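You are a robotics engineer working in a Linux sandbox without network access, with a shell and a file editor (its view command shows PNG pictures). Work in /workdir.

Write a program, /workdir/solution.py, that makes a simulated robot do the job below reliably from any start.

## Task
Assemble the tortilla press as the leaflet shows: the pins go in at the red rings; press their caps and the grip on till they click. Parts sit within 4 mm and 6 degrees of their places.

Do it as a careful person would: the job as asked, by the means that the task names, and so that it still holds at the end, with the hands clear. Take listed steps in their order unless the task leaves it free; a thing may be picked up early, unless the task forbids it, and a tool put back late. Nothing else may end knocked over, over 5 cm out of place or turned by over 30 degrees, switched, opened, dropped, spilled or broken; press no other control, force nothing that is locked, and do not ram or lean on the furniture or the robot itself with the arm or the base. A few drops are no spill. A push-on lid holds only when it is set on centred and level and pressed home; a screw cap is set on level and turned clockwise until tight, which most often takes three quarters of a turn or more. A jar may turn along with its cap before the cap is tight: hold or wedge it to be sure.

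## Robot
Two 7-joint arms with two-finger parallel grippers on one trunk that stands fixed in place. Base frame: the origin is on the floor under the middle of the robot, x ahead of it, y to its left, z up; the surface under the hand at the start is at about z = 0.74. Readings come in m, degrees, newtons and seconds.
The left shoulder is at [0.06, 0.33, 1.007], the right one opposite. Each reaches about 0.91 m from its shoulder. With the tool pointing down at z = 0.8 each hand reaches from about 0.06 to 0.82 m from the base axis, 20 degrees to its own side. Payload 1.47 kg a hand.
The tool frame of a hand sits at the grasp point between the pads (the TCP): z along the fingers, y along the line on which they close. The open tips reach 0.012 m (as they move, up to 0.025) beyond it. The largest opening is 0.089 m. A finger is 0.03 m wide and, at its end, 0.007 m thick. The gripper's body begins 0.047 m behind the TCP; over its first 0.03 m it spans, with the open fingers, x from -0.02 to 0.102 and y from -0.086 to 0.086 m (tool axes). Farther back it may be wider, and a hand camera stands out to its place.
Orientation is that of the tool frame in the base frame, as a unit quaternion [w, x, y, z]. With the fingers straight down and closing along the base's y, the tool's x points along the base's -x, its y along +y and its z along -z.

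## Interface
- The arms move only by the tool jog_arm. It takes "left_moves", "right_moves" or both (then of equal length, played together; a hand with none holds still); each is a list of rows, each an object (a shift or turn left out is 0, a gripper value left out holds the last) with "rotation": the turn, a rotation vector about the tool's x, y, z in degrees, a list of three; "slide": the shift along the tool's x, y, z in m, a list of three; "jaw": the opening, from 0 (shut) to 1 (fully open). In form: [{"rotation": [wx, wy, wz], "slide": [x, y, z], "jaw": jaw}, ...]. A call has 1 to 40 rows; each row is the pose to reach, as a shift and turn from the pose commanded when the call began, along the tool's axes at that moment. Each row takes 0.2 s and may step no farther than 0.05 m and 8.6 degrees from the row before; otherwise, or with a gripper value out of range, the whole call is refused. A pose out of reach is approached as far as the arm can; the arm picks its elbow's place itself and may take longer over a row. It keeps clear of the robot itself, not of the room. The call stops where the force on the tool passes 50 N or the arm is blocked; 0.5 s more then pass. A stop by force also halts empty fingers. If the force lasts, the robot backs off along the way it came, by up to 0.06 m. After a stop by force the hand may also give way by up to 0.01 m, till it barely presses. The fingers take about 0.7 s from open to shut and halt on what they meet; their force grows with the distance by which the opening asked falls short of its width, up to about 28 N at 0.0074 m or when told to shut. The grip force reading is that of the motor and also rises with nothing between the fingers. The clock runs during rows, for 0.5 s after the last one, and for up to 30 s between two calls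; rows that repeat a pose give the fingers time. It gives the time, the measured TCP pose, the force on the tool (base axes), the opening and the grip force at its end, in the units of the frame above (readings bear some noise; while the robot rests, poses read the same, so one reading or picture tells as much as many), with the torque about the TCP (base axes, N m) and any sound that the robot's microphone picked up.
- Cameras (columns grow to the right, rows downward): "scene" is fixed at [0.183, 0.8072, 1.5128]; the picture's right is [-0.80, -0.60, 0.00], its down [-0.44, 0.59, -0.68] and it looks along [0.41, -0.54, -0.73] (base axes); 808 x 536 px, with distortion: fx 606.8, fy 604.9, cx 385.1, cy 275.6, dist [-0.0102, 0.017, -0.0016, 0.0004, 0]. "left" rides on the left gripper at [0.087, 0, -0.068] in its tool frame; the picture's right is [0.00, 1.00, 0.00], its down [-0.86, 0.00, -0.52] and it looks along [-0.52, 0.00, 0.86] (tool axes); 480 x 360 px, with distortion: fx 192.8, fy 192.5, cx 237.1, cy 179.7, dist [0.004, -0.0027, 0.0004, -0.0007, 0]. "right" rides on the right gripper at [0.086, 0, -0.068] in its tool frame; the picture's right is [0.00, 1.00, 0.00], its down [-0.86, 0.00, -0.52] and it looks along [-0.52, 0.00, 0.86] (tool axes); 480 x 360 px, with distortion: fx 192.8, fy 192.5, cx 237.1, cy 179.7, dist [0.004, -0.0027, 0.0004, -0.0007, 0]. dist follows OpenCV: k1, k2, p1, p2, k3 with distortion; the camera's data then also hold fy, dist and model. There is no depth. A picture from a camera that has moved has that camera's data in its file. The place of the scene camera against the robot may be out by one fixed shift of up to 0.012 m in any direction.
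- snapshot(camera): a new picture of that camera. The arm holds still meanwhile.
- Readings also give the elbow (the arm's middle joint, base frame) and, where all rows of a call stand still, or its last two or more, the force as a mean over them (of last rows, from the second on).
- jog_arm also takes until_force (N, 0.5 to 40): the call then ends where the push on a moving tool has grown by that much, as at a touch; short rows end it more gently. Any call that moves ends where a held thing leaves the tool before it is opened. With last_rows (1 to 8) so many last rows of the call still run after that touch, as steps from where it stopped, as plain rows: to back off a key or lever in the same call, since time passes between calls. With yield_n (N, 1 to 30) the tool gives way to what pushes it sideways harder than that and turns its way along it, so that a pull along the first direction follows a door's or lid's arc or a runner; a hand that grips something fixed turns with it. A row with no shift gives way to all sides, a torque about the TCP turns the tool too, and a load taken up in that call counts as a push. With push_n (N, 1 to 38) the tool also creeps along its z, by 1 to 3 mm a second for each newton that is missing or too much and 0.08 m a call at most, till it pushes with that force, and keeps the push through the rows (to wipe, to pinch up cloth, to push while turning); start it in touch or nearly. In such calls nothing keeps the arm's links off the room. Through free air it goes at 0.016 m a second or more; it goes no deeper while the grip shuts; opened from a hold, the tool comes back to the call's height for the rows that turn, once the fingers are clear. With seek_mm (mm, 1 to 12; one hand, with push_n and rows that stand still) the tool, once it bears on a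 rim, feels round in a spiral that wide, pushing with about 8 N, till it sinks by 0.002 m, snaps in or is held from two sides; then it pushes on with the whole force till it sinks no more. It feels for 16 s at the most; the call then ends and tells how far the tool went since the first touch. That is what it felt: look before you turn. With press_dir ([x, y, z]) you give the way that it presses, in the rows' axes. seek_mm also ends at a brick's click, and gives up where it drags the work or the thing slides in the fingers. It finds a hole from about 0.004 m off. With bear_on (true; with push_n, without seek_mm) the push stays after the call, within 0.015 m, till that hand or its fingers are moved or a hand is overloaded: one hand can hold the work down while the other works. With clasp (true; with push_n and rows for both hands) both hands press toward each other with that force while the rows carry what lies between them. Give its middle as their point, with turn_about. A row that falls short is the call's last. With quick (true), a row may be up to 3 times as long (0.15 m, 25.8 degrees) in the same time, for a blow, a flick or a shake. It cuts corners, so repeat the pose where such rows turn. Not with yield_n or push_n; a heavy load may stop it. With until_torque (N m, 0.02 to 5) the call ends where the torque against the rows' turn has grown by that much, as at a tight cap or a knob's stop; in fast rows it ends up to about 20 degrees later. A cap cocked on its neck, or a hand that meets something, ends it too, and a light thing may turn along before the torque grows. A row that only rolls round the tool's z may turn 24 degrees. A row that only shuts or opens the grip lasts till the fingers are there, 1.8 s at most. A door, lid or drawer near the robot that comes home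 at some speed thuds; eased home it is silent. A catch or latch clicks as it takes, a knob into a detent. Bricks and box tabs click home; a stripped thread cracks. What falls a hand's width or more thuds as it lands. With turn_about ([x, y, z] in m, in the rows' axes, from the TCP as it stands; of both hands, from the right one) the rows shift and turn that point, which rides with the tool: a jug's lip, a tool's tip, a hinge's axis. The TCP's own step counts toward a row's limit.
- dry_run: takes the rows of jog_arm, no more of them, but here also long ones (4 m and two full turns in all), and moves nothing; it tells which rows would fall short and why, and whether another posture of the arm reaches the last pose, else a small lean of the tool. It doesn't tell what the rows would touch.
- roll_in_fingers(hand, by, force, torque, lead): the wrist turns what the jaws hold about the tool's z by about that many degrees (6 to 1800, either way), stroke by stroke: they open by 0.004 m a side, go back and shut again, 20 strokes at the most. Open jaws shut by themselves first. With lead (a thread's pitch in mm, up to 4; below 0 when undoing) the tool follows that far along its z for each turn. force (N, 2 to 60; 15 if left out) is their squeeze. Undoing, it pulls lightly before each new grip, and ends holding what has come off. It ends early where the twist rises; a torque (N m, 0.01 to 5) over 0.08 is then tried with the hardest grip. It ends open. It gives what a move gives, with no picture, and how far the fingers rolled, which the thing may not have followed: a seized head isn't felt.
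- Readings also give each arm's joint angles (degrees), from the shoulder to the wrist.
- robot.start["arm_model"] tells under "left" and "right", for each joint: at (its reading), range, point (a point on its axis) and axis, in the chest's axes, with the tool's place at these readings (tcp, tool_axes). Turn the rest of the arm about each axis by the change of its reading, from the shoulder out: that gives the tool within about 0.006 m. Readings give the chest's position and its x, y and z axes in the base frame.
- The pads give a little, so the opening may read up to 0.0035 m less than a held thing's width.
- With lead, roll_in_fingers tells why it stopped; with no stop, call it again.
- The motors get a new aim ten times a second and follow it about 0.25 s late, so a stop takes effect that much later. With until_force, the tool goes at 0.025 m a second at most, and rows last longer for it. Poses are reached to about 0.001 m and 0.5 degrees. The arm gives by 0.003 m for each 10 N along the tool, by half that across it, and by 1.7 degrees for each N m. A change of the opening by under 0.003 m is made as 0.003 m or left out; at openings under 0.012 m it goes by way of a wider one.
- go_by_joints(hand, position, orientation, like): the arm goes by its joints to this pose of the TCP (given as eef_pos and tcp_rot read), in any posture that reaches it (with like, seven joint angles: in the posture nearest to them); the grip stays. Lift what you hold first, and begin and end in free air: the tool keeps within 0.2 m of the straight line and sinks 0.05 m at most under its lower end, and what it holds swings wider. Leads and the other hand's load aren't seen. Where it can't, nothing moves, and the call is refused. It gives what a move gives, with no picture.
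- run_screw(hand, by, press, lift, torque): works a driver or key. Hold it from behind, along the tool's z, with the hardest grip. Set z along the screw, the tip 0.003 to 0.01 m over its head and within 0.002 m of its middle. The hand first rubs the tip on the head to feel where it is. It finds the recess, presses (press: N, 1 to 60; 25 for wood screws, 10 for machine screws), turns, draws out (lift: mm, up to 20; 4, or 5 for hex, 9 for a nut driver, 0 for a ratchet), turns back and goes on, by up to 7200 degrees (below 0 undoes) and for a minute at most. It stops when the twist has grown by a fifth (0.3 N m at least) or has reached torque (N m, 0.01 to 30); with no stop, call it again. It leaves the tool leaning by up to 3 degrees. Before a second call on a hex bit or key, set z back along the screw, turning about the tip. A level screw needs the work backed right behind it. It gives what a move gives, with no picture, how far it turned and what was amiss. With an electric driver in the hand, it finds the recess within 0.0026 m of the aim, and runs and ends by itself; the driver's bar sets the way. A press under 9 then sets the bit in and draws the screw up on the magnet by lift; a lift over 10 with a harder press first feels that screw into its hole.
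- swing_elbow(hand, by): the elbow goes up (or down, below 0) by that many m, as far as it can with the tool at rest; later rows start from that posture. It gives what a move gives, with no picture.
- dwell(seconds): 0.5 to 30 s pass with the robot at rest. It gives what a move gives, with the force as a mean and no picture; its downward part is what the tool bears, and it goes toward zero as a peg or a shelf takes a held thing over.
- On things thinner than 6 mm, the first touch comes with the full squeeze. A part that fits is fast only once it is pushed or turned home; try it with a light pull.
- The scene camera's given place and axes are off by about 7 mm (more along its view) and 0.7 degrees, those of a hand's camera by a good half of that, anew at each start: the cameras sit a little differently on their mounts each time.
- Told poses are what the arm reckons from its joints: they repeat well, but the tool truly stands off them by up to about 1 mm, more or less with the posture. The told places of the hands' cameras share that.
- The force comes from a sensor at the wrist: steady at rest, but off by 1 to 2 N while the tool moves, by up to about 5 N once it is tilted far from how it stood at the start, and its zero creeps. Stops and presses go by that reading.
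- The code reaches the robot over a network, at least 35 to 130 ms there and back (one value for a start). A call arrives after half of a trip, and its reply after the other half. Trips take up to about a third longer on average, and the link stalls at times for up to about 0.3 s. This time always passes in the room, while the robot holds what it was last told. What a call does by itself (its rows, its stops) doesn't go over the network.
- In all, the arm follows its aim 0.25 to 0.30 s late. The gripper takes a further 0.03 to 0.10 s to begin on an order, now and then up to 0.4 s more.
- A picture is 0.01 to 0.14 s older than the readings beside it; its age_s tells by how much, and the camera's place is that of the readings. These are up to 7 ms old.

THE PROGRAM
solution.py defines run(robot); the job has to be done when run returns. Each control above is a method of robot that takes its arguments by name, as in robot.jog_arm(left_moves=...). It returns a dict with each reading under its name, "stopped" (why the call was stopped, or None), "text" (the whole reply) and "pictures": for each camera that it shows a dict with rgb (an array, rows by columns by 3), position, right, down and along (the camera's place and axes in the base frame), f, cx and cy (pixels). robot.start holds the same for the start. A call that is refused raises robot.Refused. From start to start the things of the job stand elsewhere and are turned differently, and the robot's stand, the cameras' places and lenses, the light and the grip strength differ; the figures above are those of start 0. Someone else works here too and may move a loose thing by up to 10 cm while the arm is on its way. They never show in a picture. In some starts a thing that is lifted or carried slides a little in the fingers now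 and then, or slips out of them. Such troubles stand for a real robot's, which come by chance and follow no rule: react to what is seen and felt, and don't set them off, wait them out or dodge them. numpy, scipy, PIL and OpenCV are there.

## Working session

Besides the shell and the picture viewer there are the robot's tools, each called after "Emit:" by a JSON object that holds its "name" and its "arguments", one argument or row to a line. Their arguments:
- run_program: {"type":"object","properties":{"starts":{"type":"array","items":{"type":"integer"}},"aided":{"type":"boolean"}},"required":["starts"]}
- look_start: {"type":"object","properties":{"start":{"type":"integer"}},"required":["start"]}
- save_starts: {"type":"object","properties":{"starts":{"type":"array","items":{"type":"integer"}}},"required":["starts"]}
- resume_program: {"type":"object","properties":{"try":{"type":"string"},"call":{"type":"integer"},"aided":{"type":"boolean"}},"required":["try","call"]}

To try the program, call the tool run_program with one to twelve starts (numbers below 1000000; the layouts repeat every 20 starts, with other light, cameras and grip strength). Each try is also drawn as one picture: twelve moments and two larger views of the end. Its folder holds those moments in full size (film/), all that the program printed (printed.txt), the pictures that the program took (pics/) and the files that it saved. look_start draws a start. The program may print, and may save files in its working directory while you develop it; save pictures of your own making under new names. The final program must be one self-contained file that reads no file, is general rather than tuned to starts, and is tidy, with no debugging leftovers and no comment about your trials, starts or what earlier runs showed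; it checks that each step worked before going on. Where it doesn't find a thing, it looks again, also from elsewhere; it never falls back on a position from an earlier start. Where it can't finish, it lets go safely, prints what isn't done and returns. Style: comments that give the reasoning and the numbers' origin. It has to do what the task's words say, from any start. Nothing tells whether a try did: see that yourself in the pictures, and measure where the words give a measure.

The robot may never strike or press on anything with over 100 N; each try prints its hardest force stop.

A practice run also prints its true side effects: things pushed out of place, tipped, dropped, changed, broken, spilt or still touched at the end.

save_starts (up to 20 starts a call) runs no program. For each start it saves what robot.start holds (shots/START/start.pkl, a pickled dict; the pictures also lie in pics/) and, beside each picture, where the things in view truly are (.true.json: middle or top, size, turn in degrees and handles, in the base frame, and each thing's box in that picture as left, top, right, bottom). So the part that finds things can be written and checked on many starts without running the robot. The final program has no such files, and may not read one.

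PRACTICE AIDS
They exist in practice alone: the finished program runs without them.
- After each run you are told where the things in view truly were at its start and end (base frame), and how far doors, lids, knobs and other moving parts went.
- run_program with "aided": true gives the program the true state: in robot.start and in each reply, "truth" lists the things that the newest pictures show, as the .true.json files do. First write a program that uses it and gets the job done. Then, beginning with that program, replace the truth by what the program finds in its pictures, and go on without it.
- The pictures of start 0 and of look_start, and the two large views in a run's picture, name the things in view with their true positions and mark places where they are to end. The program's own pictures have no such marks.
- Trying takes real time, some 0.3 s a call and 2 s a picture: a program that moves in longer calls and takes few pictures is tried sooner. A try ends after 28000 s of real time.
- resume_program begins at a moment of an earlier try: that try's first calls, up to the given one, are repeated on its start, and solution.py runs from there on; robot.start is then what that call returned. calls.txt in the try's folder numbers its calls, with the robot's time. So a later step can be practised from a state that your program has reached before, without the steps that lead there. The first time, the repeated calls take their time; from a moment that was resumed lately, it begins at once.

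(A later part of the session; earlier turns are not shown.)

```bash
cd /workdir && cat src/c_vision.py
```

```text
# ------------------------------------------------------------------------------------------ vision

class Camera:
    """What has been learnt about one hand camera: its offset from the told place, and its colours."""

    def __init__(self):
        self.offset = np.eye(4)
        self.wood = np.zeros(3)


class View:
    """One picture, with the hands that were in the way when it was taken."""

    def __init__(self, picture, camera, opening, other_hand=None):
        self.camera = camera
        self.image = cv2.GaussianBlur(picture["rgb"].astype(np.float32), (0, 0), 0.6)
        axes = np.c_[picture["right"], picture["down"], picture["along"]]
        self.told = pose_of(picture["position"], Rotation.from_matrix(axes))
        self.tool = self.told @ inv(TOLD_MOUNT)
        self.focal = np.array([picture["f"], picture.get("fy", picture["f"])])
        self.centre = np.array([picture["cx"], picture["cy"]])
        self.distortion = picture.get("dist", (0,) * 5)
        self.hands = [(hand_shape(opening, False), self.tool)] + ([other_hand] if other_hand else [])
        self.height, self.width = self.image.shape[:2]

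    @property
    def pose(self):
        return self.told @ self.camera.offset

    @property
    def eye(self):
        return self.pose[:3, 3]

    def moved(self, tool, other_hands):
        """The same camera at another tool pose with the jaws open, to tell what it would show."""
        view = copy.copy(self)
        view.told, view.hands = tool @ TOLD_MOUNT, [(hand_shape(OPEN, False), tool)] + other_hands
        return view

    def pixels(self, points):
        local = carry(inv(self.pose), points)
        x, y = (np.clip(local[..., i] / np.maximum(local[..., 2], 1e-3), -2, 2) for i in (0, 1))
        k1, k2, p1, p2, k3 = self.distortion
        r2 = x * x + y * y
        radial = 1 + r2 * (k1 + r2 * (k2 + r2 * k3))
        return np.stack([x * radial + 2 * p1 * x * y + p2 * (r2 + 2 * x * x),
                         y * radial + p1 * (r2 + 2 * y * y) + 2 * p2 * x * y], -1) * self.focal + self.centre

    def shows(self, points, obstacles):
        """Which points are in the picture and not hidden; the gripper's body fills the last rows."""
        pixels = self.pixels(points)
        seen = ((pixels > 4) & (pixels < (self.width - 5, 0.89 * self.height))).all(-1)
        for (shape, pose), grown in [(h, 1.2 * MM) for h in self.hands] + [(o, 0) for o in obstacles]:
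            if seen.any():
                back = inv(pose)
                seen[seen] = ~shape.hides(carry(back, self.eye), carry(back, points[seen]), grown)
        return seen

    def uncovered(self, covers=()):
        """A mask of the picture without the hands and the (shape, pose) `covers`."""
        mask = np.zeros((self.height, self.width), np.uint8)
        mask[2:int(0.89 * self.height), 2:-2] = 1
        for shape, pose in self.hands + list(covers):
            for solid in shape.solids:
                corners = carry(pose, solid)
                if carry(inv(self.pose), corners)[:, 2].min() > 0.01:
                    cv2.fillConvexPoly(mask, cv2.convexHull(self.pixels(corners).astype(np.int32)), 0)
        return cv2.erode(mask, np.ones((5, 5), np.uint8))

    @cached_property
    def tints(self):
        """Log red/green, log green/blue and log green: a colour cast only adds a constant to them."""
        logs = np.log(self.image + 8)
        return np.dstack([logs[..., 0] - logs[..., 1], logs[..., 1] - logs[..., 2], logs[..., 1]])

    def likeness(self, colour, pixels):
        """How much the picture has the named colour at these pixels (0 to 1), against the bench's wood.

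        The limits lie halfway between the values that the materials show under different lights.
        """
        red, yellow, bright = np.moveaxis(sample(self.tints, pixels) - self.camera.wood, -1, 0)
        not_green = ramp(red, -0.42, -0.3)
        grey = ramp(red + yellow, -0.1, -0.25) * not_green
        if colour == "wood":
            return ramp(np.abs(red), 0.12, 0.07) * ramp(np.abs(yellow), 0.14, 0.08) * ramp(bright, -0.9, -0.6)
        if colour == "tan":
            return ramp(yellow + 0.2 * np.maximum(bright, 0), 0.04, 0.1) * ramp(red - yellow, 0.1, 0.03)
        if colour == "brown":
            return ramp(red - yellow / 2, 0.08, 0.17) * ramp(red - 2 * yellow, 0.8, 0.6)
        if colour == "red":
            return ramp(red - 2 * yellow, 0.5, 0.8)
        if colour == "dark":
            black = ramp(bright, -0.7, -1) * ramp(red, 0.1, 0)
            return np.maximum(grey * ramp(bright, 0.2, -0.05), black * not_green)
        if colour == "white":
            return grey * ramp(bright, 0.0, 0.15)
        if colour == "steel":
            return grey * ramp(bright, -1.3, -0.9)
        return grey

    def may_be(self, colour, pixels):
        """Like likeness, but in some lights the tan parts can hardly be told from the bench."""
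        return np.maximum(self.likeness(colour, pixels), 0.45 * self.likeness("wood", pixels) * (colour == "tan"))


def sample(image, pixels, interpolation=cv2.INTER_LINEAR):
    pixels = pixels.astype(np.float32)
    return cv2.remap(image, pixels[..., 0], pixels[..., 1], interpolation, borderMode=cv2.BORDER_REPLICATE)


def scan_lines(view, points, tangents, reach):
    """Lines across model edges, `reach` pixels each way in half pixels.

    Also returns the edges' directions, and how far each moves along its line per metre of its point.
    """
    pixels = view.pixels(points)
    along = unit(view.pixels(points + tangents * 1e-4) - pixels)
    across = np.c_[-along[:, 1], along[:, 0]]
    rates = ((view.pixels(points + 1e-5 * np.eye(3)[:, None]) - pixels) * across).sum(2).T / 1e-5
    return pixels[:, None] + np.arange(-reach, reach + 0.01, 0.5)[:, None] * across[:, None], along, rates


def edge_profiles(view, points, tangents, reach, by_hue=None):
    """The rates of some edges, and along each scan the contrast (0 if no edge) and the exact offset.

    Edges marked `by_hue` ignore brightness: the highlight on a steel shaft outshines its outline.
    """
    line, along, rates = scan_lines(view, points, tangents, reach + 1)
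    profile = sum(sample(view.image, line + k * along[:, None], cv2.INTER_CUBIC) for k in (-1.3, 0, 1.3)) / 3
    if by_hue is not None:
        hue = 700 * profile[by_hue] / (profile[by_hue].sum(2, keepdims=True) + 30)
        profile[by_hue] = hue - hue.mean(2, keepdims=True)
    slope = norm(profile[:, 2:] - profile[:, :-2], axis=2)
    before, middle, after = slope[:, :-2], slope[:, 1:-1], slope[:, 2:]
    peak = (middle >= before) & (middle > after)
    between_steps = 0.25 * (before - after) / np.minimum(before - 2 * middle + after, -1e-6)
    return rates, peak * middle, np.arange(-reach, reach + 0.01, 0.5) + peak * between_steps


def nearest_edges(contrast, exact, reach):
    """Pick one edge from each scan: any clear one will do, so contrast counts little above 25."""
    merit = np.minimum(contrast, 25 + 0.1 * contrast) * np.exp(-(exact / reach) ** 2)
    best = np.arange(len(merit)), merit.argmax(1)
    return exact[best], contrast[best]


def visible_edges(view, shape, pose, obstacles, creases=True):
    """Indices of the outline and crease points that the view shows, about 3 pixels apart or more."""
    rays = carry(inv(pose), view.eye) - shape.points
    toward = unit(rays)
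    a, b = (toward * shape.normal_a).sum(1), (toward * shape.normal_b).sum(1)
    edge = ((a > 0) != (b > 0)) | (creases & shape.sharp & (np.minimum(a, b) > 0.15))
    length = shape.lengths * norm(np.cross(toward, shape.tangents), axis=1) * view.focal[0] / norm(rays, axis=1)
    index = np.flatnonzero(edge & (shape.rank < length / 3))
    lifted = shape.points[index] + 1.5 * MM * toward[index]  # so that an edge does not hide itself
    return index[view.shows(carry(pose, lifted), [(shape, pose)] + obstacles)]


def scan_part(view, part, pose, index, reach):
    """The scans across a part's edges, with their rates by the part's pose and the camera's offset."""
    local = part.shape.points[index]
    points = carry(pose, local)
    tangents = part.shape.tangents[index] @ pose[:3, :3].T
    rates, *scans = edge_profiles(view, points, tangents, reach, part.kind.steel[index])
    in_part, in_camera = rates @ pose[:3, :3], rates @ view.pose[:3, :3]
    by_pose = np.c_[in_part, np.cross(local, in_part)]
    by_camera = -np.c_[in_camera, np.cross(carry(inv(view.pose), points), in_camera)]
    return scans, by_pose, by_camera


def colour_steps(view, part, pose, index, reach):
    """Along each scan, how much more of the part's colour lies just inside than just outside."""
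    shape, turn = part.shape, pose[:3, :3].T
    line, _, rates = scan_lines(view, carry(pose, shape.points[index]), shape.tangents[index] @ turn, reach + 2)
    colour = np.where(part.kind.steel[index, None], *(view.likeness(c, line) for c in ("steel", part.kind.colour)))
    colour = cv2.blur(colour.astype(np.float32), (5, 1))
    outward = np.sign((rates * ((shape.normal_a + shape.normal_b)[index] @ turn)).sum(1))
    return (colour[:, :-8] - colour[:, 8:]) * outward[:, None]


def in_place(offsets, contrast, reach):
    """1 for a clear edge just where the model has it, less for faint ones and for outliers."""
    return ramp(contrast, 3, 13) / (1 + (offsets / (0.3 * reach)) ** 2) ** 2


def edge_equations(view, part, pose, index, reach):
    """Residuals, weights and rates for a least-squares step."""
    scans, by_pose, by_camera = scan_part(view, part, pose, index, reach)
    offsets, contrast = nearest_edges(*scans, reach)
    # Edges are good to 0.4 pixel, but the errors along one part are worth only some 60 independent ones.
    weights = in_place(offsets, contrast, reach) / 0.4 ** 2 * min(1, 60 / len(index))
    return offsets, weights, by_pose, by_camera


def spread(pose, about, millimetres, degrees):
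    """A pose's likely errors along and round the axes of `about`, as six columns in its own axes."""
    relative = inv(pose) @ about
    turn, place = relative[:3, :3], relative[:3, 3]
    adjoint = np.block([[turn, np.cross(place, turn.T).T], [np.zeros((3, 3)), turn]])
    return adjoint * np.r_[np.multiply(millimetres, MM), np.radians(degrees)]


def on_level(pose):
    """The spread for a part that lies on something level: free to slide and turn, not to tip."""
    return spread(pose, frame(*pose[:3, 3]), (9, 9, 0.3), (0.1, 0.1, 7))


def vote_pose(part, pose, errors, view, obstacles):
    """Try a grid over the three largest of the `errors`, and take the pose with most edges in place."""
    for scale in (1, 0.25):
        index = visible_edges(view, part.shape, pose, obstacles)
        if len(index) < 8:
            break
        index = index[::len(index) // 150 + 1]
        effect = scan_part(view, part, pose, index, 1)[1] @ errors * scale
        loosest = np.argsort(np.abs(effect).mean(0))[3:]
        grid = box(*[np.linspace(-1000, 1000, 13)] * 3)
        moves = grid @ effect[:, loosest].T
        reach = int(min(np.abs(moves).max(), 50)) + 2
        contrast = scan_part(view, part, pose, index, reach)[0][0]
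        width = max(1.5, np.abs(effect[:, loosest]).mean() / 4)  # in half pixels; bridges the grid's steps
        votes = cv2.GaussianBlur(ramp(contrast, 5, 20).astype(np.float32), (0, 1), width) * 2.5 * width
        votes = np.minimum(votes, 1) ** 2
        rim = np.isin(index, visible_edges(view, part.shape, pose, obstacles, creases=False))
        votes += rim[:, None] * colour_steps(view, part, pose, index, reach)
        slots = np.clip((2 * (moves + reach)).round().astype(int), 0, votes.shape[1] - 1)
        # By their leverage, the few points on a bar's ends get as much say as the many on its sides.
        effect = effect[:, loosest]
        say = (effect @ inv(effect.T @ effect + 0.25 * np.eye(3)) * effect).sum(1) / 3
        score = votes[np.arange(len(index)), slots] @ say - 0.01 * (grid ** 2).sum(1)
        pose = pose @ twist(errors[:, loosest] @ grid[score.argmax()] * scale)
    return pose


def fit_pose(part, start, errors, views, obstacles):
    """Move the model from `start` until its edges lie on those in the views: vote, then Gauss-Newton."""
    prior = inv(errors @ errors.T)
    pose = vote_pose(part, start, errors, views[0], obstacles)
    for round_, reach in enumerate((3, 3, 2, 1.5, 1.5)):
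        if round_ % 3 == 0:
            shown = [visible_edges(view, part.shape, pose, obstacles) for view in views]
        matrix, vector = prior.copy(), -prior @ untwist(inv(start) @ pose)
        for view, index in zip(views, shown):
            if len(index):
                offsets, weights, rates, _ = edge_equations(view, part, pose, index, reach)
                matrix += rates.T @ (rates * weights[:, None])
                vector += rates.T @ (weights * offsets)
        pose = pose @ twist(np.linalg.solve(matrix, vector))
    return pose


def agreement(part, pose, views, obstacles):
    """How well the views bear out a pose (0 to 1): edges in place, times colour in place.

    The long edges of a bar still fit when it has slid along itself, so the edges that fix x and
    those that fix y are counted apart, and the worse of the two has half the say.
    """
    hits, shares, colours = [], [], []
    for view in views:
        index = visible_edges(view, part.shape, pose, obstacles, creases=False)  # in shade, creases vanish
        if len(index):
            scans, rates, _ = scan_part(view, part, pose, index, 3)
            offsets, contrast = nearest_edges(*scans, 3)
            # A steel shaft mirrors the bench along its sides, and so looks up to a pixel slimmer.
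            hits.append(in_place(offsets / (1 + part.kind.steel[index]), contrast, 3))
            shares.append(unit(rates[:, :3])[:, :2] ** 2)
        inside = carry(pose, part.kind.inside)
        inside = inside[view.shows(inside, obstacles)]
        if len(inside):
            colours.append(view.may_be(part.kind.colour, view.pixels(inside)[None])[0])
    if not colours or sum(map(len, hits)) < 8:
        return 0.0
    hits, shares = np.concatenate(hits), np.vstack(shares)
    worse = ((hits @ shares + hits.mean()) / (shares.sum(0) + 1)).min()
    return float(np.sqrt(hits.mean() * worse) * ramp(np.concatenate(colours).mean(), 0.15, 0.6))


class StrayEdges:
    """The edges of a colour in a view that none of the known things accounts for, sorted into 12 directions."""

    def __init__(self, view, colour, things):
        self.view = view
        image = cv2.GaussianBlur(view.image, (0, 0), 0.7)
        dx, dy = cv2.Sobel(image, -1, 1, 0), cv2.Sobel(image, -1, 0, 1)
        # Sobel gives 8 times the slope: these limits keep the creases of a wooden part and drop its grain.
        edges = cv2.Canny(dx.astype(np.int16), dy.astype(np.int16), 16, 32, L2gradient=True)
        doubled = cv2.GaussianBlur(np.dstack([(dy * dy - dx * dx).sum(2), -2 * (dx * dy).sum(2)]), (0, 0), 1.5)
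        pixels = np.dstack(np.meshgrid(np.arange(view.width), np.arange(view.height)))
        coloured = cv2.medianBlur((view.may_be(colour, pixels) > 0.4).astype(np.uint8), 5)
        rows, columns = np.nonzero(edges * view.uncovered() * cv2.dilate(coloured, np.ones((7, 7), np.uint8)))
        found = np.array([(heading(doubled[rows, columns]) / 30).round().astype(int) % 12, rows, columns])
        known = [self.cells(shape, pose, visible_edges(view, shape, pose, things)) for shape, pose in things]
        found = found[:, self.distances(np.hstack(known))[tuple(found)] > 3.5]
        self.nearest = np.where(view.uncovered(), self.distances(found), np.nan)

    def cells(self, shape, poses, index):
        """Direction, row and column of a shape's edge points."""
        pixels, ahead = (self.view.pixels(carry(poses, shape.points[index] + step * shape.tangents[index]))
                         for step in (0, MM))
        return np.array([(heading(ahead - pixels) / 15).round() % 12,
                         np.clip(pixels[..., 1], 0, self.view.height - 1).round(),
                         np.clip(pixels[..., 0], 0, self.view.width - 1).round()], int)

    def distances(self, cells):
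        """For each direction and pixel, how far it is to one of the cells with that direction or the next."""
        free = np.ones((12, self.view.height, self.view.width), np.uint8)
        free[tuple(cells)] = 0
        free &= np.roll(free, 1, axis=0) & np.roll(free, -1, axis=0)
        return np.array([cv2.distanceTransform(layer, cv2.DIST_L2, 3) for layer in free])

    def support(self, shape, poses, blur):
        """For a stack of poses, the share of a shape's edges that have a stray one within about `blur` pixels."""
        index = np.flatnonzero(shape.rank < 80 / len(shape.rank))
        eyes = carry(inv(poses), self.view.eye[None])[:, 0]
        a, b = (eyes @ normals[index].T > (shape.points * normals).sum(1)[index]
                for normals in (shape.normal_a, shape.normal_b))
        weights = ((a != b) | (a & shape.sharp[index])) * shape.lengths[index]
        hits = np.exp(-(self.nearest[tuple(self.cells(shape, poses, index))] / blur) ** 2)
        return (np.nan_to_num(hits, nan=0.15) * weights).sum(1) / weights.sum(1)  # what is hidden counts as chance


def bore_shade(part, pose, view, obstacles):
    """How much darker than its rim the middle of the front face is (log ratio), or None if it is hidden."""
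    half, diameter = part.kind.bore
    middle, rim = (carry(pose, rod([(half, size)], 12)) for size in (0.45 * diameter, diameter + 4))
    if unit(carry(inv(pose), view.eye))[0] < 0.35 or view.shows(np.vstack([middle, rim]), obstacles).mean() < 0.8:
        return None
    grey = view.image.mean(2)
    inner, outer = (np.median(sample(grey, view.pixels(points)[None])) for points in (middle, rim))
    return float(np.log((outer + 4) / (inner + 4)))


def calibrate_on_fingers(views):
    """Shift a camera until the outline of its own open fingers is where the pictures have it.

    The told place is several millimetres out. The fingers are black, so the brightest value of each
    pixel over all views gives them the best contrast.
    """
    view, camera = views[0], views[0].camera
    image, view.image = view.image, np.max([v.image for v in views], axis=0)
    x, y, tip = PAD_HALF_WIDTH, OPEN / MM / 2 - 0.1, 10.7  # the rounded tip looks 1.3 mm short
    back = y + PAD_THICKNESS
    lines = (((-x, y, tip - 3), (-x, y, tip - 33), 14, (0, -1, 0)),
             ((3 - x, y, tip), (x - 5, y, tip), 8, (0, -1, 0)),
             ((x, y + 2.5, tip), (x, back - 1.5, tip), 4, (0, 0, 1)),
             ((x, back, tip - 2), (x, back, tip - 11), 6, (0, 1, 0)))
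    rows = np.array([np.array([point * MM, unit(np.subtract(end, start)), outward]) * (1, k, 1)
                     for k in (1, -1) for start, end, count, outward in lines
                     for point in np.linspace(start, end, count)])
    points = carry(view.tool, rows[:, 0])
    tangents, outward = (rows[:, i] @ view.tool[:3, :3].T for i in (1, 2))
    pixels = view.pixels(points)
    across = unit(view.pixels(points + tangents * 1e-4) - pixels)[:, ::-1] * (-1, 1)
    across *= np.sign(((view.pixels(points + outward * 1e-4) - pixels) * across).sum(1))[:, None]
    # First a plain search over 16 mm each way, for dark inside the outline and bright outside.
    shifts = box(*[np.linspace(-16, 16, 27)] * 3)
    moved = view.pixels(points - shifts[:, None] @ view.pose[:3, :3].T)
    shade = cv2.GaussianBlur(np.log(view.image.mean(2) + 20), (0, 0), 1.2)
    step = np.clip(sample(shade, moved + 1.5 * across) - sample(shade, moved - 1.5 * across), -0.5, 0.5)
    camera.offset = camera.offset @ frame(*shifts[step.mean(1).argmax()])
    for reach in (3, 2, 1.5, 1.5):
        rates, *scans = edge_profiles(view, points, tangents, reach)
        offsets, contrast = nearest_edges(*scans, reach)
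        weights = (contrast > 12) / (1 + (offsets / (0.3 * reach)) ** 2)
        shift = np.linalg.lstsq(-rates @ view.pose[:3, :3] * weights[:, None], offsets * weights, rcond=None)
        camera.offset = camera.offset @ frame(*shift[0])
    view.image = image


def calibrate_on_parts(parts, views):
    """Fit the cameras' offsets and the parts' poses to all the views at once.

    The fingers have fixed where each camera sees its TCP, to under a millimetre; what is left is
    mainly a turn about that point, which the task puts at some tenths of a degree.
    """
    cameras = list({id(view.camera): view.camera for view in views}.values())
    starts = [part.pose for part in parts] + [camera.offset for camera in cameras]
    spreads = [on_level(part.pose) for part in parts]
    spreads += [spread(TOLD_MOUNT, np.eye(4), (0.3,) * 3, (0.5,) * 3) for _ in cameras]
    priors = [inv(errors @ errors.T) for errors in spreads]
    poses = list(starts)
    for reach in (7, 6, 5, 4, 3, 3, 2, 2, 1.5):
        matrix, vector = np.zeros((6 * len(poses),) * 2), np.zeros(6 * len(poses))
        for k, (start, pose, prior) in enumerate(zip(starts, poses, priors)):
            matrix[6 * k:6 * k + 6, 6 * k:6 * k + 6] = prior
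            vector[6 * k:6 * k + 6] = -prior @ untwist(inv(start) @ pose)
        for view, (k, part) in itertools.product(views, enumerate(parts)):
            index = visible_edges(view, part.shape, part.pose, [(p.shape, p.pose) for p in parts if p != part])
            if len(index):
                offsets, weights, *rates = edge_equations(view, part, part.pose, index, reach)
                c = len(parts) + cameras.index(view.camera)
                slots, rates = np.r_[6 * k:6 * k + 6, 6 * c:6 * c + 6], np.hstack(rates)
                matrix[np.ix_(slots, slots)] += rates.T @ (rates * weights[:, None])
                vector[slots] += rates.T @ (weights * offsets)
        poses = [pose @ twist(step) for pose, step in zip(poses, np.linalg.solve(matrix, vector).reshape(-1, 6))]
        for part, pose in zip(parts, poses):
            part.pose = pose
        for camera, pose in zip(cameras, poses[len(parts):]):
            camera.offset = pose


# A plan of all that the arms can reach, for the search: rows run along x, columns along y.
CELL = 2.5 * MM
PLAN = np.dstack(np.meshgrid(np.arange(0.25, 1.05, CELL), np.arange(-0.55, 0.8, CELL), indexing="ij"))


def cell_of(points):
    return (points[..., :2] - PLAN[0, 0]) / CELL


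def read_plan(layer, points):
    cells = np.clip(cell_of(points).round().astype(int), 0, np.subtract(PLAN.shape[:2], 1))
    return layer[cells[..., 0], cells[..., 1]]


def plan_view(views, colour, heights, covers=()):
    """The views' likeness to a colour (or with None their tints), laid on a surface of given heights.

    Hands and the (shape, pose) `covers` are left out. Near, steep views count most. Returns the
    mean and where there is one.
    """
    points = np.dstack([PLAN, np.broadcast_to(heights, PLAN.shape[:2])])
    total = weight = 0
    for view in views:
        pixels = view.pixels(points)
        share = sample(view.uncovered(covers), pixels, cv2.INTER_NEAREST) / norm(points - view.eye, axis=2) ** 3
        layer = view.likeness(colour, pixels) if colour else sample(view.tints, pixels)
        total = total + share[..., None] * np.atleast_3d(layer)
        weight = weight + share
    return np.squeeze(total / np.maximum(weight, 1e-9)[..., None]).astype(np.float32), weight > 0


def learn_wood(views):
    """Take the bench's colour in one camera: the median of the warm tints that cover most of it."""
    tints, seen = plan_view(views, None, BENCH)
    tints = tints[seen & (PLAN[..., 0] > 0.4) & (PLAN[..., 0] < 0.8)]
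    warm = (tints[:, 0] > 0.08) & (tints[:, 0] < 0.35) & (tints[:, 1] > 0.15) & (tints[:, 1] < 0.5)
    views[0].camera.wood = np.median(tints[warm & (tints[:, 2] > 4)], axis=0).astype(np.float32)


def outline_matches(layer, rectangles, allowed, count):
    """The best (score, cell, yaw) for an outline: the colour inside it, less that in a band round it."""
    corners = [box((x0, x1), (y0, y1), (0,)) for x0, x1, y0, y1 in rectangles]
    radius = norm(np.vstack(corners), axis=1).max()
    half = int(radius / CELL) + 6
    best, best_yaw = np.full(layer.shape, -1, np.float32), np.zeros(layer.shape)
    for yaw in np.arange(0, 360, 4 if radius > 0.05 else 10):
        inner = np.zeros((2 * half + 1,) * 2, np.uint8)
        for rectangle in corners:
            cells = carry(frame(yaw=yaw), rectangle)[:, 1::-1] / CELL + half
            cv2.fillConvexPoly(inner, cv2.convexHull((16 * cells).astype(np.int32)), 1, shift=4)
        band = cv2.dilate(inner, np.ones((9, 9), np.uint8)) - inner
        score = cv2.filter2D(layer, -1, (inner / inner.sum() - band / band.sum()).astype(np.float32))
        best_yaw[score > best] = yaw
        best = np.maximum(best, score)
    best[~allowed] = -1
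    matches = []
    for _ in range(count):
        cell = np.unravel_index(best.argmax(), best.shape)
        if best[cell] > 0.15:
            matches.append((best[cell], cell, best_yaw[cell]))
        best[norm(PLAN - PLAN[cell], axis=2) < max(0.02, radius / 4)] = -1
    return matches
```

```bash
cd /workdir && cat src/b_parts.py; cat dev/x_drop2.py; cat dev/rec.py; cat dev/t24.py; cat dev/t39.py
```

```text
# ------------------------------------------------------------------------------------------ models
# All dimensions were measured on pictures of the parts and of the gripper, taken from many sides.

OPEN = 0.089  # largest opening
PAD_HALF_WIDTH, PAD_LENGTH, PAD_THICKNESS = 14.8, 38, 7.4
# The told place of either hand camera in its tool frame (picture right, down, along).
TOLD_MOUNT = twist(np.array([0.0866, 0, -0.0679, -0.4259, -0.4262, 1.5286]))


def tip_reach(opening):
    """How far the fingertips stand beyond the TCP: they swing on 55 mm links, 12 mm when open."""
    return (12 + np.sqrt(55 ** 2 - (opening / MM / 2 - 9) ** 2) - 42.04) * MM


@lru_cache(maxsize=None)
def _hand_shape(millimetres, with_camera):
    tip, y, x = tip_reach(millimetres * MM) / MM, millimetres / 2, PAD_HALF_WIDTH
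    root = tip - PAD_LENGTH
    solids = [box((-20, 20), (-50, 50), (-47, -80))]
    for k in (1, -1):
        solids += [box((-x, x), (k * y, k * (y + PAD_THICKNESS)), (tip, root)),
                   box((-10, 10), (k * y, k * (y + 11.5)), (tip - 12, root)),
                   np.vstack([box((-17, 17), (k * y, k * (y + 17)), (root, -60)),
                              box((-17, 17), (k * (y + 42),), (root - 18, -60))])]
    if with_camera:
        solids += [np.vstack([box((-20, 20), (-50, 50), (-80,)), box((-42, 42), (-52, 52), (-110, -170))]),
                   rod([(-300, 104), (-170, 104)], 8, axis=2),
                   np.vstack([box((65, 115), (-25, 25), (-52, -105)), box((30,), (-12, 12), (-130, -150))])]
    return Shape(solids, spacing=6 * MM)


def hand_shape(opening, with_camera=True):
    """Fingers, links and body in the tool frame; with the camera also the wrist."""
    return _hand_shape(int(round(np.clip(opening, 0, OPEN) / MM)), with_camera)


class Pinch:
    """Two opposite faces that the pads can take: the frame's y is the line of closing."""

    def __init__(self, pose, width, half_x, half_z, slides):
        self.pose, self.width, self.slides = pose, width * MM, slides
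        self.face = box(np.arange(1 - half_x, half_x, 2), (0,), np.linspace(-0.9, 0.9, 7) * half_z)
        self.most_covered = min(1, PAD_HALF_WIDTH / half_x)


class Kind:
    """What is known about one sort of part.

    outlines: for the search, (poses in which it can lie on a level, height, rectangles of its top view);
              the first pose is the usual one, and the others come about only by a fall
    turns:    angles by which an outline is ambiguous
    bore:     where along x its mouth is, and how wide
    nose:     how many of its solids, the last ones, tell its front from its back
    symmetry: the least turn that leaves it looking the same
    """

    def __init__(self, shape, colour, outlines=(), turns=(0,), pinches=(), bore=None, nose=0, symmetry=np.eye(4)):
        self.shape, self.colour, self.outlines = shape, colour, outlines
        self.turns, self.pinches, self.bore = turns, pinches, bore
        self.symmetries = [np.linalg.matrix_power(symmetry, k) for k in range(8)]
        self.nose = Part("nose", Kind(Shape(shape.solids[-nose:], spacing=2 * MM), colour)) if nose else None
        self.body = Shape(shape.solids[:-nose], spacing=1) if nose else None
        self.steel = (shape.solid_of == 1) & (colour == "grey")  # the edge points of a pin's shaft
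        # Points well inside the solids: wherever they are seen, the part's colour must show.
        middles = np.array([solid.mean(0) for solid in shape.solids])
        keep = (shape.solid_of >= 0) & (shape.rank < 150 / len(shape.rank))
        self.inside = 0.6 * shape.points[keep] + 0.4 * middles[shape.solid_of[keep]]


# The press frame has its origin on the bench under the middle of the plate, x toward the red
# rings and y toward the short posts. Both bores are given as (y, z).
LID_BORE, LEVER_BORE = (116.5, 54.8), (-117.2, 91.2)
POST_INNER, POST_OUTER, POST_NEAR, POST_FAR = 19.6, 41.4, 97, 137
PLATE_TOP, LID_SEAT, RING = 28.9, 29.9, 33  # rounded edges make the plate look lower than it is
RIB_TOP, LID_HOLE = 46.0, (116.3, 24.3)  # in the lid's frame: origin under the middle of its plate
LEVER_HALF, LEVER_HIGH, LEVER_HOLE = 97, 27.5, (-79.4, 14.2)  # origin under the middle of the bar
PEG_END = 126
HEAD_HALF, PIN_END = 8.3, 107  # pins, caps and the grip point along x, the way that they go on
CAP_HALF, CAP_DEPTH = 9.3, 13
GRIP_HALF = 34.9


def post_outline(side, bore):
    """One post as a solid and its circles; both bores lie 20 mm under the tops of their posts."""
    (y, z), end = bore, np.sign(bore[0])
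    solid = box((side * POST_INNER, side * POST_OUTER), (end * POST_NEAR, end * POST_FAR), (4, z + 19.5))
    circles = [(np.array([side * POST_OUTER, y, z]), (side, 0, 0), 11),
               (np.array([side * POST_INNER, y, z]), (-side, 0, 0), 11)]
    return solid, circles + [(np.array([POST_OUTER, y, z]), (1, 0, 0), RING)] * (side > 0)


def landmark_kinds(bore):
    """What a hand sees past its load at either end of a bore: the red ring, and the far post."""
    ring = rod([(POST_OUTER - 0.2, RING), (POST_OUTER, RING)], 32, at=(0, *bore))
    post, holes = post_outline(-1, bore)
    return Kind(Shape([ring], post_outline(1, bore)[1][:1]), "red"), Kind(Shape([post], holes), "brown")


def base_kind():
    solids, circles, pinches = [box((-94.6, 94.6), (-94.6, 94.6), (4, PLATE_TOP))], [], []
    for bore in (LID_BORE, LEVER_BORE):
        end = np.sign(bore[0])
        solids.append(box((-POST_INNER, POST_INNER), (end * POST_NEAR, end * POST_FAR), (4, 27.2)))
        for side in (1, -1):
            solid, its_circles = post_outline(side, bore)
            solids.append(solid)
            circles += its_circles
            # To slide the base, the pads take the top 30 mm of a post across its 40 mm side.
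            pinches.append(Pinch(frame(*solid.mean(0)[:2], solid[:, 2].max() - 15 * MM), 40, 11, 15, (0,)))
    outline = ([np.eye(4)], PLATE_TOP, [(-95, 95, -95, 95), (-41, 41, -137, 137)])
    return Kind(Shape(solids, circles), "brown", [outline], (0, 90, 180, 270), pinches, nose=2)


def lid_kind():
    half = 17.7
    shape = Shape([box((-94.5, 94.5), (-94.5, 94.5), (0, 16.6)),
                   box((-half, half), (-84.5, 98), (16.6, RIB_TOP)),
                   box((-half, half), (99.3, 135), (5, RIB_TOP))],
                  [(np.array([k * half, *LID_HOLE]), (k, 0, 0), 11) for k in (1, -1)])
    # The tongue puts the centre of mass 9 mm off the middle of the plate.
    pinch = Pinch(frame(0, 9 * MM, 32 * MM, yaw=90), 2 * half, 15, 14, (0,))
    outline = ([np.eye(4)], 17, [(-95, 95, -95, 95), (-18, 18, 95, 135)])
    return Kind(shape, "tan", [outline], (0, 90, 180, 270), [pinch], nose=1)


def lever_kind():
    half, middle = 17.8, LEVER_HOLE[1]
    shape = Shape([box((-half, half), (-LEVER_HALF, LEVER_HALF), (0, LEVER_HIGH)),
                   rod([(LEVER_HALF, 11.6), (PEG_END - 4, 11.6), (PEG_END, 8)], 16, 1, (0, 0, middle))],
                  [(np.array([k * half, *LEVER_HOLE]), (k, 0, 0), 11) for k in (1, -1)])
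    pinches = [Pinch(frame(0, 3 * MM, 14 * MM, yaw=90), 2 * half, 94, 13, range(-30, 61, 15))]
    pinches.append(Pinch(frame(0, 3 * MM, 14 * MM, yaw=90, roll=90), LEVER_HIGH, 94, 17, (-15, 0, 15)))
    rests = [np.eye(4), frame(-middle * MM, 0, half * MM, pitch=90)]
    outline = (rests, 20, [(-18, 18, -97, 97), (-6, 6, 97, 126)])
    return Kind(shape, "tan", [outline], (0, 180), pinches, nose=1, symmetry=frame(z=2 * middle * MM, pitch=180))


def flats(width, half_length, slides, rolls=(0,)):
    """Pinches on opposite flats of an octagon that lies along x; a flat is 0.414 widths wide."""
    return [Pinch(frame(roll=roll), width, half_length, 0.207 * width, slides) for roll in rolls]


def pin_kind():
    shape = Shape([rod([(-HEAD_HALF, 21), (HEAD_HALF, 21)], 8),
                   rod([(HEAD_HALF, 9.9), (PIN_END - 5, 9.9), (PIN_END, 5.6)], 16)], spacing=3 * MM)
    # It lies level in its rest; on the bench it dips by (21 - 9.9) / 2 over its shaft's length.
    rectangles = [(-8, 8, -10, 10), (8, 106, -5, 5)]
    outlines = [([frame(z=11 * MM, pitch=3.4)], 9, rectangles), ([frame(z=20.3 * MM)], 20, rectangles)]
    return Kind(shape, "grey", outlines, (0,), flats(21, HEAD_HALF, range(-15, 16, 3)), symmetry=frame(roll=45))


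def cap_kind():
    shape = Shape([rod([(-CAP_HALF - 1.5, 18), (-CAP_HALF, 21), (CAP_HALF, 21)], 8)], spacing=2.5 * MM)
    rests = [frame(z=10.5 * MM), frame(z=CAP_HALF * MM, pitch=90), frame(z=(CAP_HALF + 1.5) * MM, pitch=-90)]
    pinches = flats(21, CAP_HALF, range(-15, 16, 3), (0, 45, 90, 135))
    pinches.append(Pinch(frame(x=-0.7 * MM, yaw=90), 2 * CAP_HALF + 1.5, 8, 8, (-5, 0, 5)))
    outline = (rests, 11, [(-11, 11, -11, 11)])
    return Kind(shape, "dark", [outline], range(0, 180, 30), pinches, (CAP_HALF, 10.3), symmetry=frame(roll=45))


def grip_kind():
    shape = Shape([rod([(-GRIP_HALF, 17), (6 - GRIP_HALF, 24.6), (GRIP_HALF, 24.6)], 8)], spacing=3 * MM)
    outline = ([frame(z=12.5 * MM)], 13, [(-35, 35, -13, 13)])
    pinches = flats(24.9, GRIP_HALF, range(-15, 16, 5))
    return Kind(shape, "red", [outline], (0, 180), pinches, (GRIP_HALF, 14), symmetry=frame(roll=45))


def rest_kind():
    shape = Shape([box((k * 22, k * 30), (-41.8, 41.8), (0, 20.8)) for k in (1, -1)])
    return Kind(shape, "tan")


class Part:
    """One thing on the bench."""

    def __init__(self, name, kind):
        self.name, self.kind, self.shape = name, kind, kind.shape
        self.pose = self.last_pose = None
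        self.front_known = False  # from afar, the two ends of most parts look alike
        self.fallen = False  # if so it may stand on end, or lie tilted on something
        # While it is held: by which hand, the tool's pose in the part's frame, the width, and whence.
        self.hand = self.grasp = self.width = self.origin = None

    @property
    def upended(self):
        """Whether it stands on its end or, the lever, on its side."""
        return abs(self.pose[2, 0]) > 0.8
_mount=Assembly.mount
def _slipping(self,seat):
    if not hasattr(self,'_rng'): self._rng=np.random.default_rng(int(self.robot.start['pictures']['left']['rgb'].sum())%2**31); self._n={'lever':3}
    part=seat.part; r=self._rng
    if self._n.get(seat.name,0)>0:
        end=self.fetch(part,self.planner.goal_for(seat)); hand=part.hand; self._n[seat.name]-=1
        goal=shifted(end,-seat.stops[0]*seat.way)@part.grasp
        self.clear_away(OTHER[hand]); self.straight(hand,self.aloft(hand,self.arms.tool[hand]))
        path=self.route(hand,goal,self.arms.opening[hand],[])
        near=[k for k,T in enumerate(path) if norm((T-path[-1])[:2,3])<0.16]; k=int(r.choice(near))
        poses=[]; last=self.arms.tool[hand]
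        for T in path[:k+3]:
            d,a=apart(last,T); c=int(max(d/0.035,a/7.5))+1; poses+=[between(last,T,(j+1)/c) for j in range(c)]; last=T
        if len(poses)>8: self.arms.follow(hand,poses[:-8]); poses=poses[-8:]
        rows=self.arms.rows(hand,poses); rows[max(0,len(rows)-2)]['jaw']=0.65
        self.arms.read(self.robot.jog_arm(**{hand+'_moves':rows})); self.arms.set_jaw(hand,0); seat.tries=1
        print('DROP',part.name,(self.arms.tool[hand][:3,3]*1000).round().tolist()); self.track()
    _mount(self,seat)
Assembly.mount=_slipping
class _End(BaseException): pass
_attempt=Assembly.attempt
def _upto(self,seat):
    if seat.name=="lever's pin": raise _End
    _attempt(self,seat)
Assembly.attempt=_upto
def _experiment(robot):
    job=Assembly(robot); job.survey(); job.seats[2].checked=True
    try: print('RESULT',job.assemble())
    except _End: print('RESULT lever seated')
    job.leave()

# ---- development recorder (not part of the final program)
import pickle as _pk, time as _tm, traceback as _tb, zlib as _zl, builtins as _bi
_F=None
def _log(*a): _F.write(' '.join(map(str,a))+'\n'); _F.flush()
def print(*a): _bi.print(f'#{len(_R.log)}',*a); _log('PRINT',*a)
def _d(T):
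    sp,l=spin_and_lean(T); return f'{(T[:3,3]*1000).round(1).tolist()} {sp:.0f}/{norm(l):.0f}'
class _Rec:
    def __init__(s,robot): s.r=robot; s.start=robot.start; s.Refused=robot.Refused; s.log=[]; s.fits=[]; s.n=0
    def __getattr__(s,name):
        def call(**k):
            try: r=getattr(s.r,name)(**k)
            except s.Refused as e: s.log.append((name,k,'REFUSED '+str(e))); print('   REFUSED',name,e); raise
            s.log.append((name,k,r)); n=len(s.log)
            if name=='dry_run':
                if 'every row is in reach' not in r['text']: _log('  #',n,'dry',r['text'][-300:].replace('\n',' '))
            elif name=='snapshot': _log('  #',n,'snap',k['camera'])
            else:
                extra=[l for l in r['text'].split('\n') if l and not l.startswith(('time_s','left_','right_','chest','left joints','right joints'))]
                hs=[h for h in SIDE if h+'_moves' in k or k.get('hand')==h]; o=''
                for h in hs:
                    w,x,y,z=r[h+'_tcp_rot']; T=pose_of(r[h+'_eef_pos'],Rotation.from_quat([x,y,z,w]))
                    o+=f" {h[0].upper()} {_d(T)} w{r[h+'_width']*1000:.1f} F{r.get(h+'_mean force',r[h+'_force'])}"+(f" el{np.round(r[h+'_elbow'],2).tolist()}" if 'until_force' not in k and len(hs)==1 else '')
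                _log('  #',n,f"t{r.get('time_s'):.0f}",name.replace('jog_arm','jog'),k.get('until_force',''),o,' | '.join(extra)[:230])
            return r
        return call
def _hook(cls,name,after=None,before=None):
    f=getattr(cls,name)
    def g(self,*a,**k):
        if before: before(self,*a,**k)
        r=f(self,*a,**k)
        if after: after(self,r,*a,**k)
        return r
    setattr(cls,name,g)
def _view(self,r,*a,**k): r.n=len(_R.log)
_hook(Handler,'view_of',_view)
def _fit(self,r,part,guesses,views,*a,**k):
    if r[1] is None: return
    _R.fits.append((len(_R.log),[v.n for v in views],[v.camera.offset for v in views],part.name,r[0],r[1],guesses[0]))
    if len(views)<5:
        d=untwist(inv(guesses[0])@r[1]); _log(f'      fit {part.name} {r[0]:.2f}',(d[:3]*1000).round(1).tolist(),np.degrees(d[3:]).round(1).tolist())
_hook(World,'best_fit',_fit)
def _save(self,seat):
    w=self.world
    st=dict(call=len(_R.log),step=self.seats.index(seat),parts=[(p.pose,p.front_known) for p in w.parts+[w.rest]],mounted=[w.parts.index(p) for p in w.mounted],
            cams={h:(c.offset,c.wood) for h,c in self.cameras.items()},room=[(sh.solids,T) for sh,T in w.room],inland=(w.inland*1000).clip(0,255).astype(np.uint8),bare=(w.bare*1000).clip(0,255).astype(np.uint8))
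    _pk.dump(st,open(f"state{st['step']}.pkl",'wb'))
def _state(self,tag):
    _log(tag,' '.join(f"{p.name}{(p.pose[:3,3]*1000).round().astype(int).tolist()}/{heading(p.pose[:,0]):.0f}" if p.pose is not None else p.name+'?' for p in self.world.parts))
_hook(Handler,'survey',lambda self,r:_state(self,'SURVEY'))
_hook(Assembly,'attempt',lambda self,r,seat:_log('DONE',seat.name,np.round(np.multiply(seat.misfit(),(1000,1000,1)),1)),lambda self,seat:(_log('STEP',seat.name),_save(self,seat)) if not seat.tries else None)
_hook(Planner,'first_leg',lambda self,r,part,goal:r[0] and _log(' PLAN',part.name,r[0][0],_d(part.pose@r[0][1]),'->',_d(r[0][3]@r[0][1]),'final' if r[1] else 'stage'))
_hook(Assembly,'sight',lambda self,r,seat,v:_log('    sight',np.round(np.multiply(seat.misfit(),(1000,1000,1)),1).tolist()))
_hook(Assembly,'line_up',lambda self,r,seat:_log('    line_up',np.round(r*1000,1).tolist()))
_hook(Assembly,'advance',lambda self,r,*a:_log('    short',round(r*1000,1)))
for _n in ('guide','press','finish','examine'): _hook(Assembly,_n,None,lambda self,seat,*a,_n=_n:_log(' '+_n.upper(),np.round(np.multiply(seat.misfit(),(1000,1000,1)),1).tolist()))
for _n in ('locate','find_front','pick','lay_down','drag_clear'): _hook(Handler,_n,None,lambda self,part,*a,_n=_n:_log(' '+_n.upper(),part.name))
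_hook(World,'front_signs',lambda self,r,*a:_log('      signs',round(r[0],2),round(r[3],2)))
_hook(World,'take_stock',None,lambda self,v:_log(' STOCK'))
_run=run
def run(robot):
    global _R,_F
    _F=open('log.txt','w'); _R=_Rec(robot); t=_tm.time()
    try: (_experiment if '_experiment' in globals() else _run)(_R)
    except Exception: print(_tb.format_exc())
    finally:
        print('calls',len(_R.log),'real',round(_tm.time()-t),'cpu',round(_tm.process_time()))
        open('rec.pkl','wb').write(_zl.compress(_pk.dumps((dict(robot.start),_R.log)),1))
        _pk.dump(_R.fits,open('fits.pkl','wb'))
_hook(Assembly,'skew',lambda self,r:_log('  SKEW',round(r*1000,1),[round(float((inv(self.world.base.pose)@p.pose)[0,3])*1000,1) for p in (self.world.lid,self.world.lever,self.world.grip)]))
_hook(Assembly,'straighten',None,lambda self:_log('STEP straighten'))
def _e(T): return f"{(T[:3,3]*1000).round(1).tolist()} ypr {Rotation.from_matrix(T[:3,:3]).as_euler('ZYX',degrees=True).round().tolist()}"
_hook(World,'find_fallen',lambda self,r,p,v,*a:_log('  FALLEN',r,a[0],_e(p.pose) if r else '',round(agreement(p,p.pose,v,self.things(p)),2) if r else ''))
# goal costs of the pins over recorded states
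import os; os.environ['OMP_NUM_THREADS']=os.environ['OPENBLAS_NUM_THREADS']='1'
import sys; sys.path.insert(0,'dev')
from lib import *
S=load('h')
def job_state(run,k):
    st=pickle.load(open(f'runs/{run}/state{k}.pkl','rb')); cache=f'tmp/sv_{run}.pkl'
    s=pickle.load(open(cache,'rb'))[0] if os.path.exists(cache) else rec('runs/'+run)[0]
    class R: start=s
    job=S.Assembly(R); w=job.world
    for p,(T,f) in zip(w.parts+[w.rest],st['parts']): p.pose,p.front_known=T,f
    w.mounted=[w.parts[i] for i in st['mounted']]
    for h,(o,wd) in st['cams'].items(): job.cameras[h].offset,job.cameras[h].wood=o,wd
    w.room=[(S.Shape(s,spacing=0.02 if i==2 else 1),T) for i,(s,T) in enumerate(st['room'])]; w.inland,w.bare=st['inland']/1000,st['bare']/1000
    return job
if __name__=='__main__':
  for run in sorted(os.path.basename(d) for a in sys.argv[1:] for d in glob.glob(f'runs/{a}*')):
    job=job_state(run,1); P=job.planner; w=job.world; o=f'{run[-7:]} base {(w.base.pose[:2,3]*1000).round()} {S.heading(w.base.pose[:,0]):.0f}'
    for k in (1,4):
        seat=job.seats[k]; g=P.goal_for(seat); c=P.goal_costs(g,S.grasps_of(seat.part.kind)[0]); o+=f' | pin{k} L{c[0].min():.1f} R{c[1].min():.1f}'
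        if k==1: cost,plan=P.transfer(seat.part,seat.part.pose,g); o+=f' direct {cost:.1f} {plan and plan[0]}'
    print(o,'| press',[round(float(P.press_effort(w.base.pose,[s])),1) for s in job.seats if s.snaps],flush=True)
# cache the cases of a fallen lid or lever: state, last pose and views
import sys,re; sys.path.insert(0,'dev')
from t24 import *
def cases(run):
    L=open(f'runs/{run}/log.txt').read().split('\n'); out=[]
    for i,l in enumerate(L):
        m=re.search(r'the (lever|lid|pin|cap|grip) slipped',l)
        if not m: continue
        call=[x for x in L[:i] if x.strip().startswith('#') and ' jog' in x][-1]; n=int(call.split()[1]); hand='left' if ' L [' in call else 'right'
        snaps=[]
        for x in L[i+1:]:
            if ' snap ' in x: snaps.append(int(x.split()[1]))
            if 'PICK' in x or len(snaps)>=5: break
        out.append((run,m.group(1),n,hand,snaps))
    return out
def load_case(name):
    c=pickle.load(open(f'tmp/fall/{name}.pkl','rb'))
    class R: start=c['start']
    job=S.Assembly(R); w=job.world; st=c['st']
    for p,d in zip(w.parts+[w.rest],st['parts']): vars(p).update(d)
    w.mounted=[w.parts[k] for k in st['mounted']]
    for h,(o,wd) in st['cams'].items(): job.cameras[h].offset,job.cameras[h].wood=o,wd
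    w.room=[(S.Shape(s,spacing=0.02 if k==2 else 1),T) for k,(s,T) in enumerate(st['room'])]; w.inland,w.bare=st['inland'],st['bare']
    part=getattr(w,c['part']) if isinstance(c['part'],str) else w.parts[c['part']]; part.pose=None; part.hand=None; part.fallen=True; part.last_pose=c['last']
    return job,part,[S.View(p,job.cameras[h],o,(S.hand_shape(o2),T)) for p,h,o,o2,T in c['views']]
if __name__=='__main__':
    os.makedirs('tmp/fall',exist_ok=True)
    for run in sys.argv[1:]:
        for run,pn,n,hand,snaps in cases(run):
            if os.path.exists(f'tmp/fall/{run}_{n}.pkl'): continue
            job=job_at(S,run,n); st=pickle.load(open(f'tmp/job_{run}_{n}.pkl','rb')); part=next(p for p in job.world.parts if p.name==pn and p.pose is None and p.fallen); pn=job.world.parts.index(part)
            last=tp(S,job.log[n-1][2],hand)@np.linalg.inv(part.grasp); views=[]
            for k in snaps:
                _,kw,r=job.log[k-1]; c=kw['camera']; l=[x[2] for x in job.log[:k] if x[0] in('jog_arm','go_by_joints','swing_elbow') and not isinstance(x[2],str)][-1]; o=S.OTHER[c]
                views.append((r['pictures'][c],c,l[c+'_width'],l[o+'_width'],tp(S,l,o)))
            pickle.dump(dict(start=job.robot.start,st=st,part=pn,last=last,views=views),open(f'tmp/fall/{run}_{n}.pkl','wb')); print(run,pn,n,snaps,(last[:3,3]*1000).round(),flush=True)
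```

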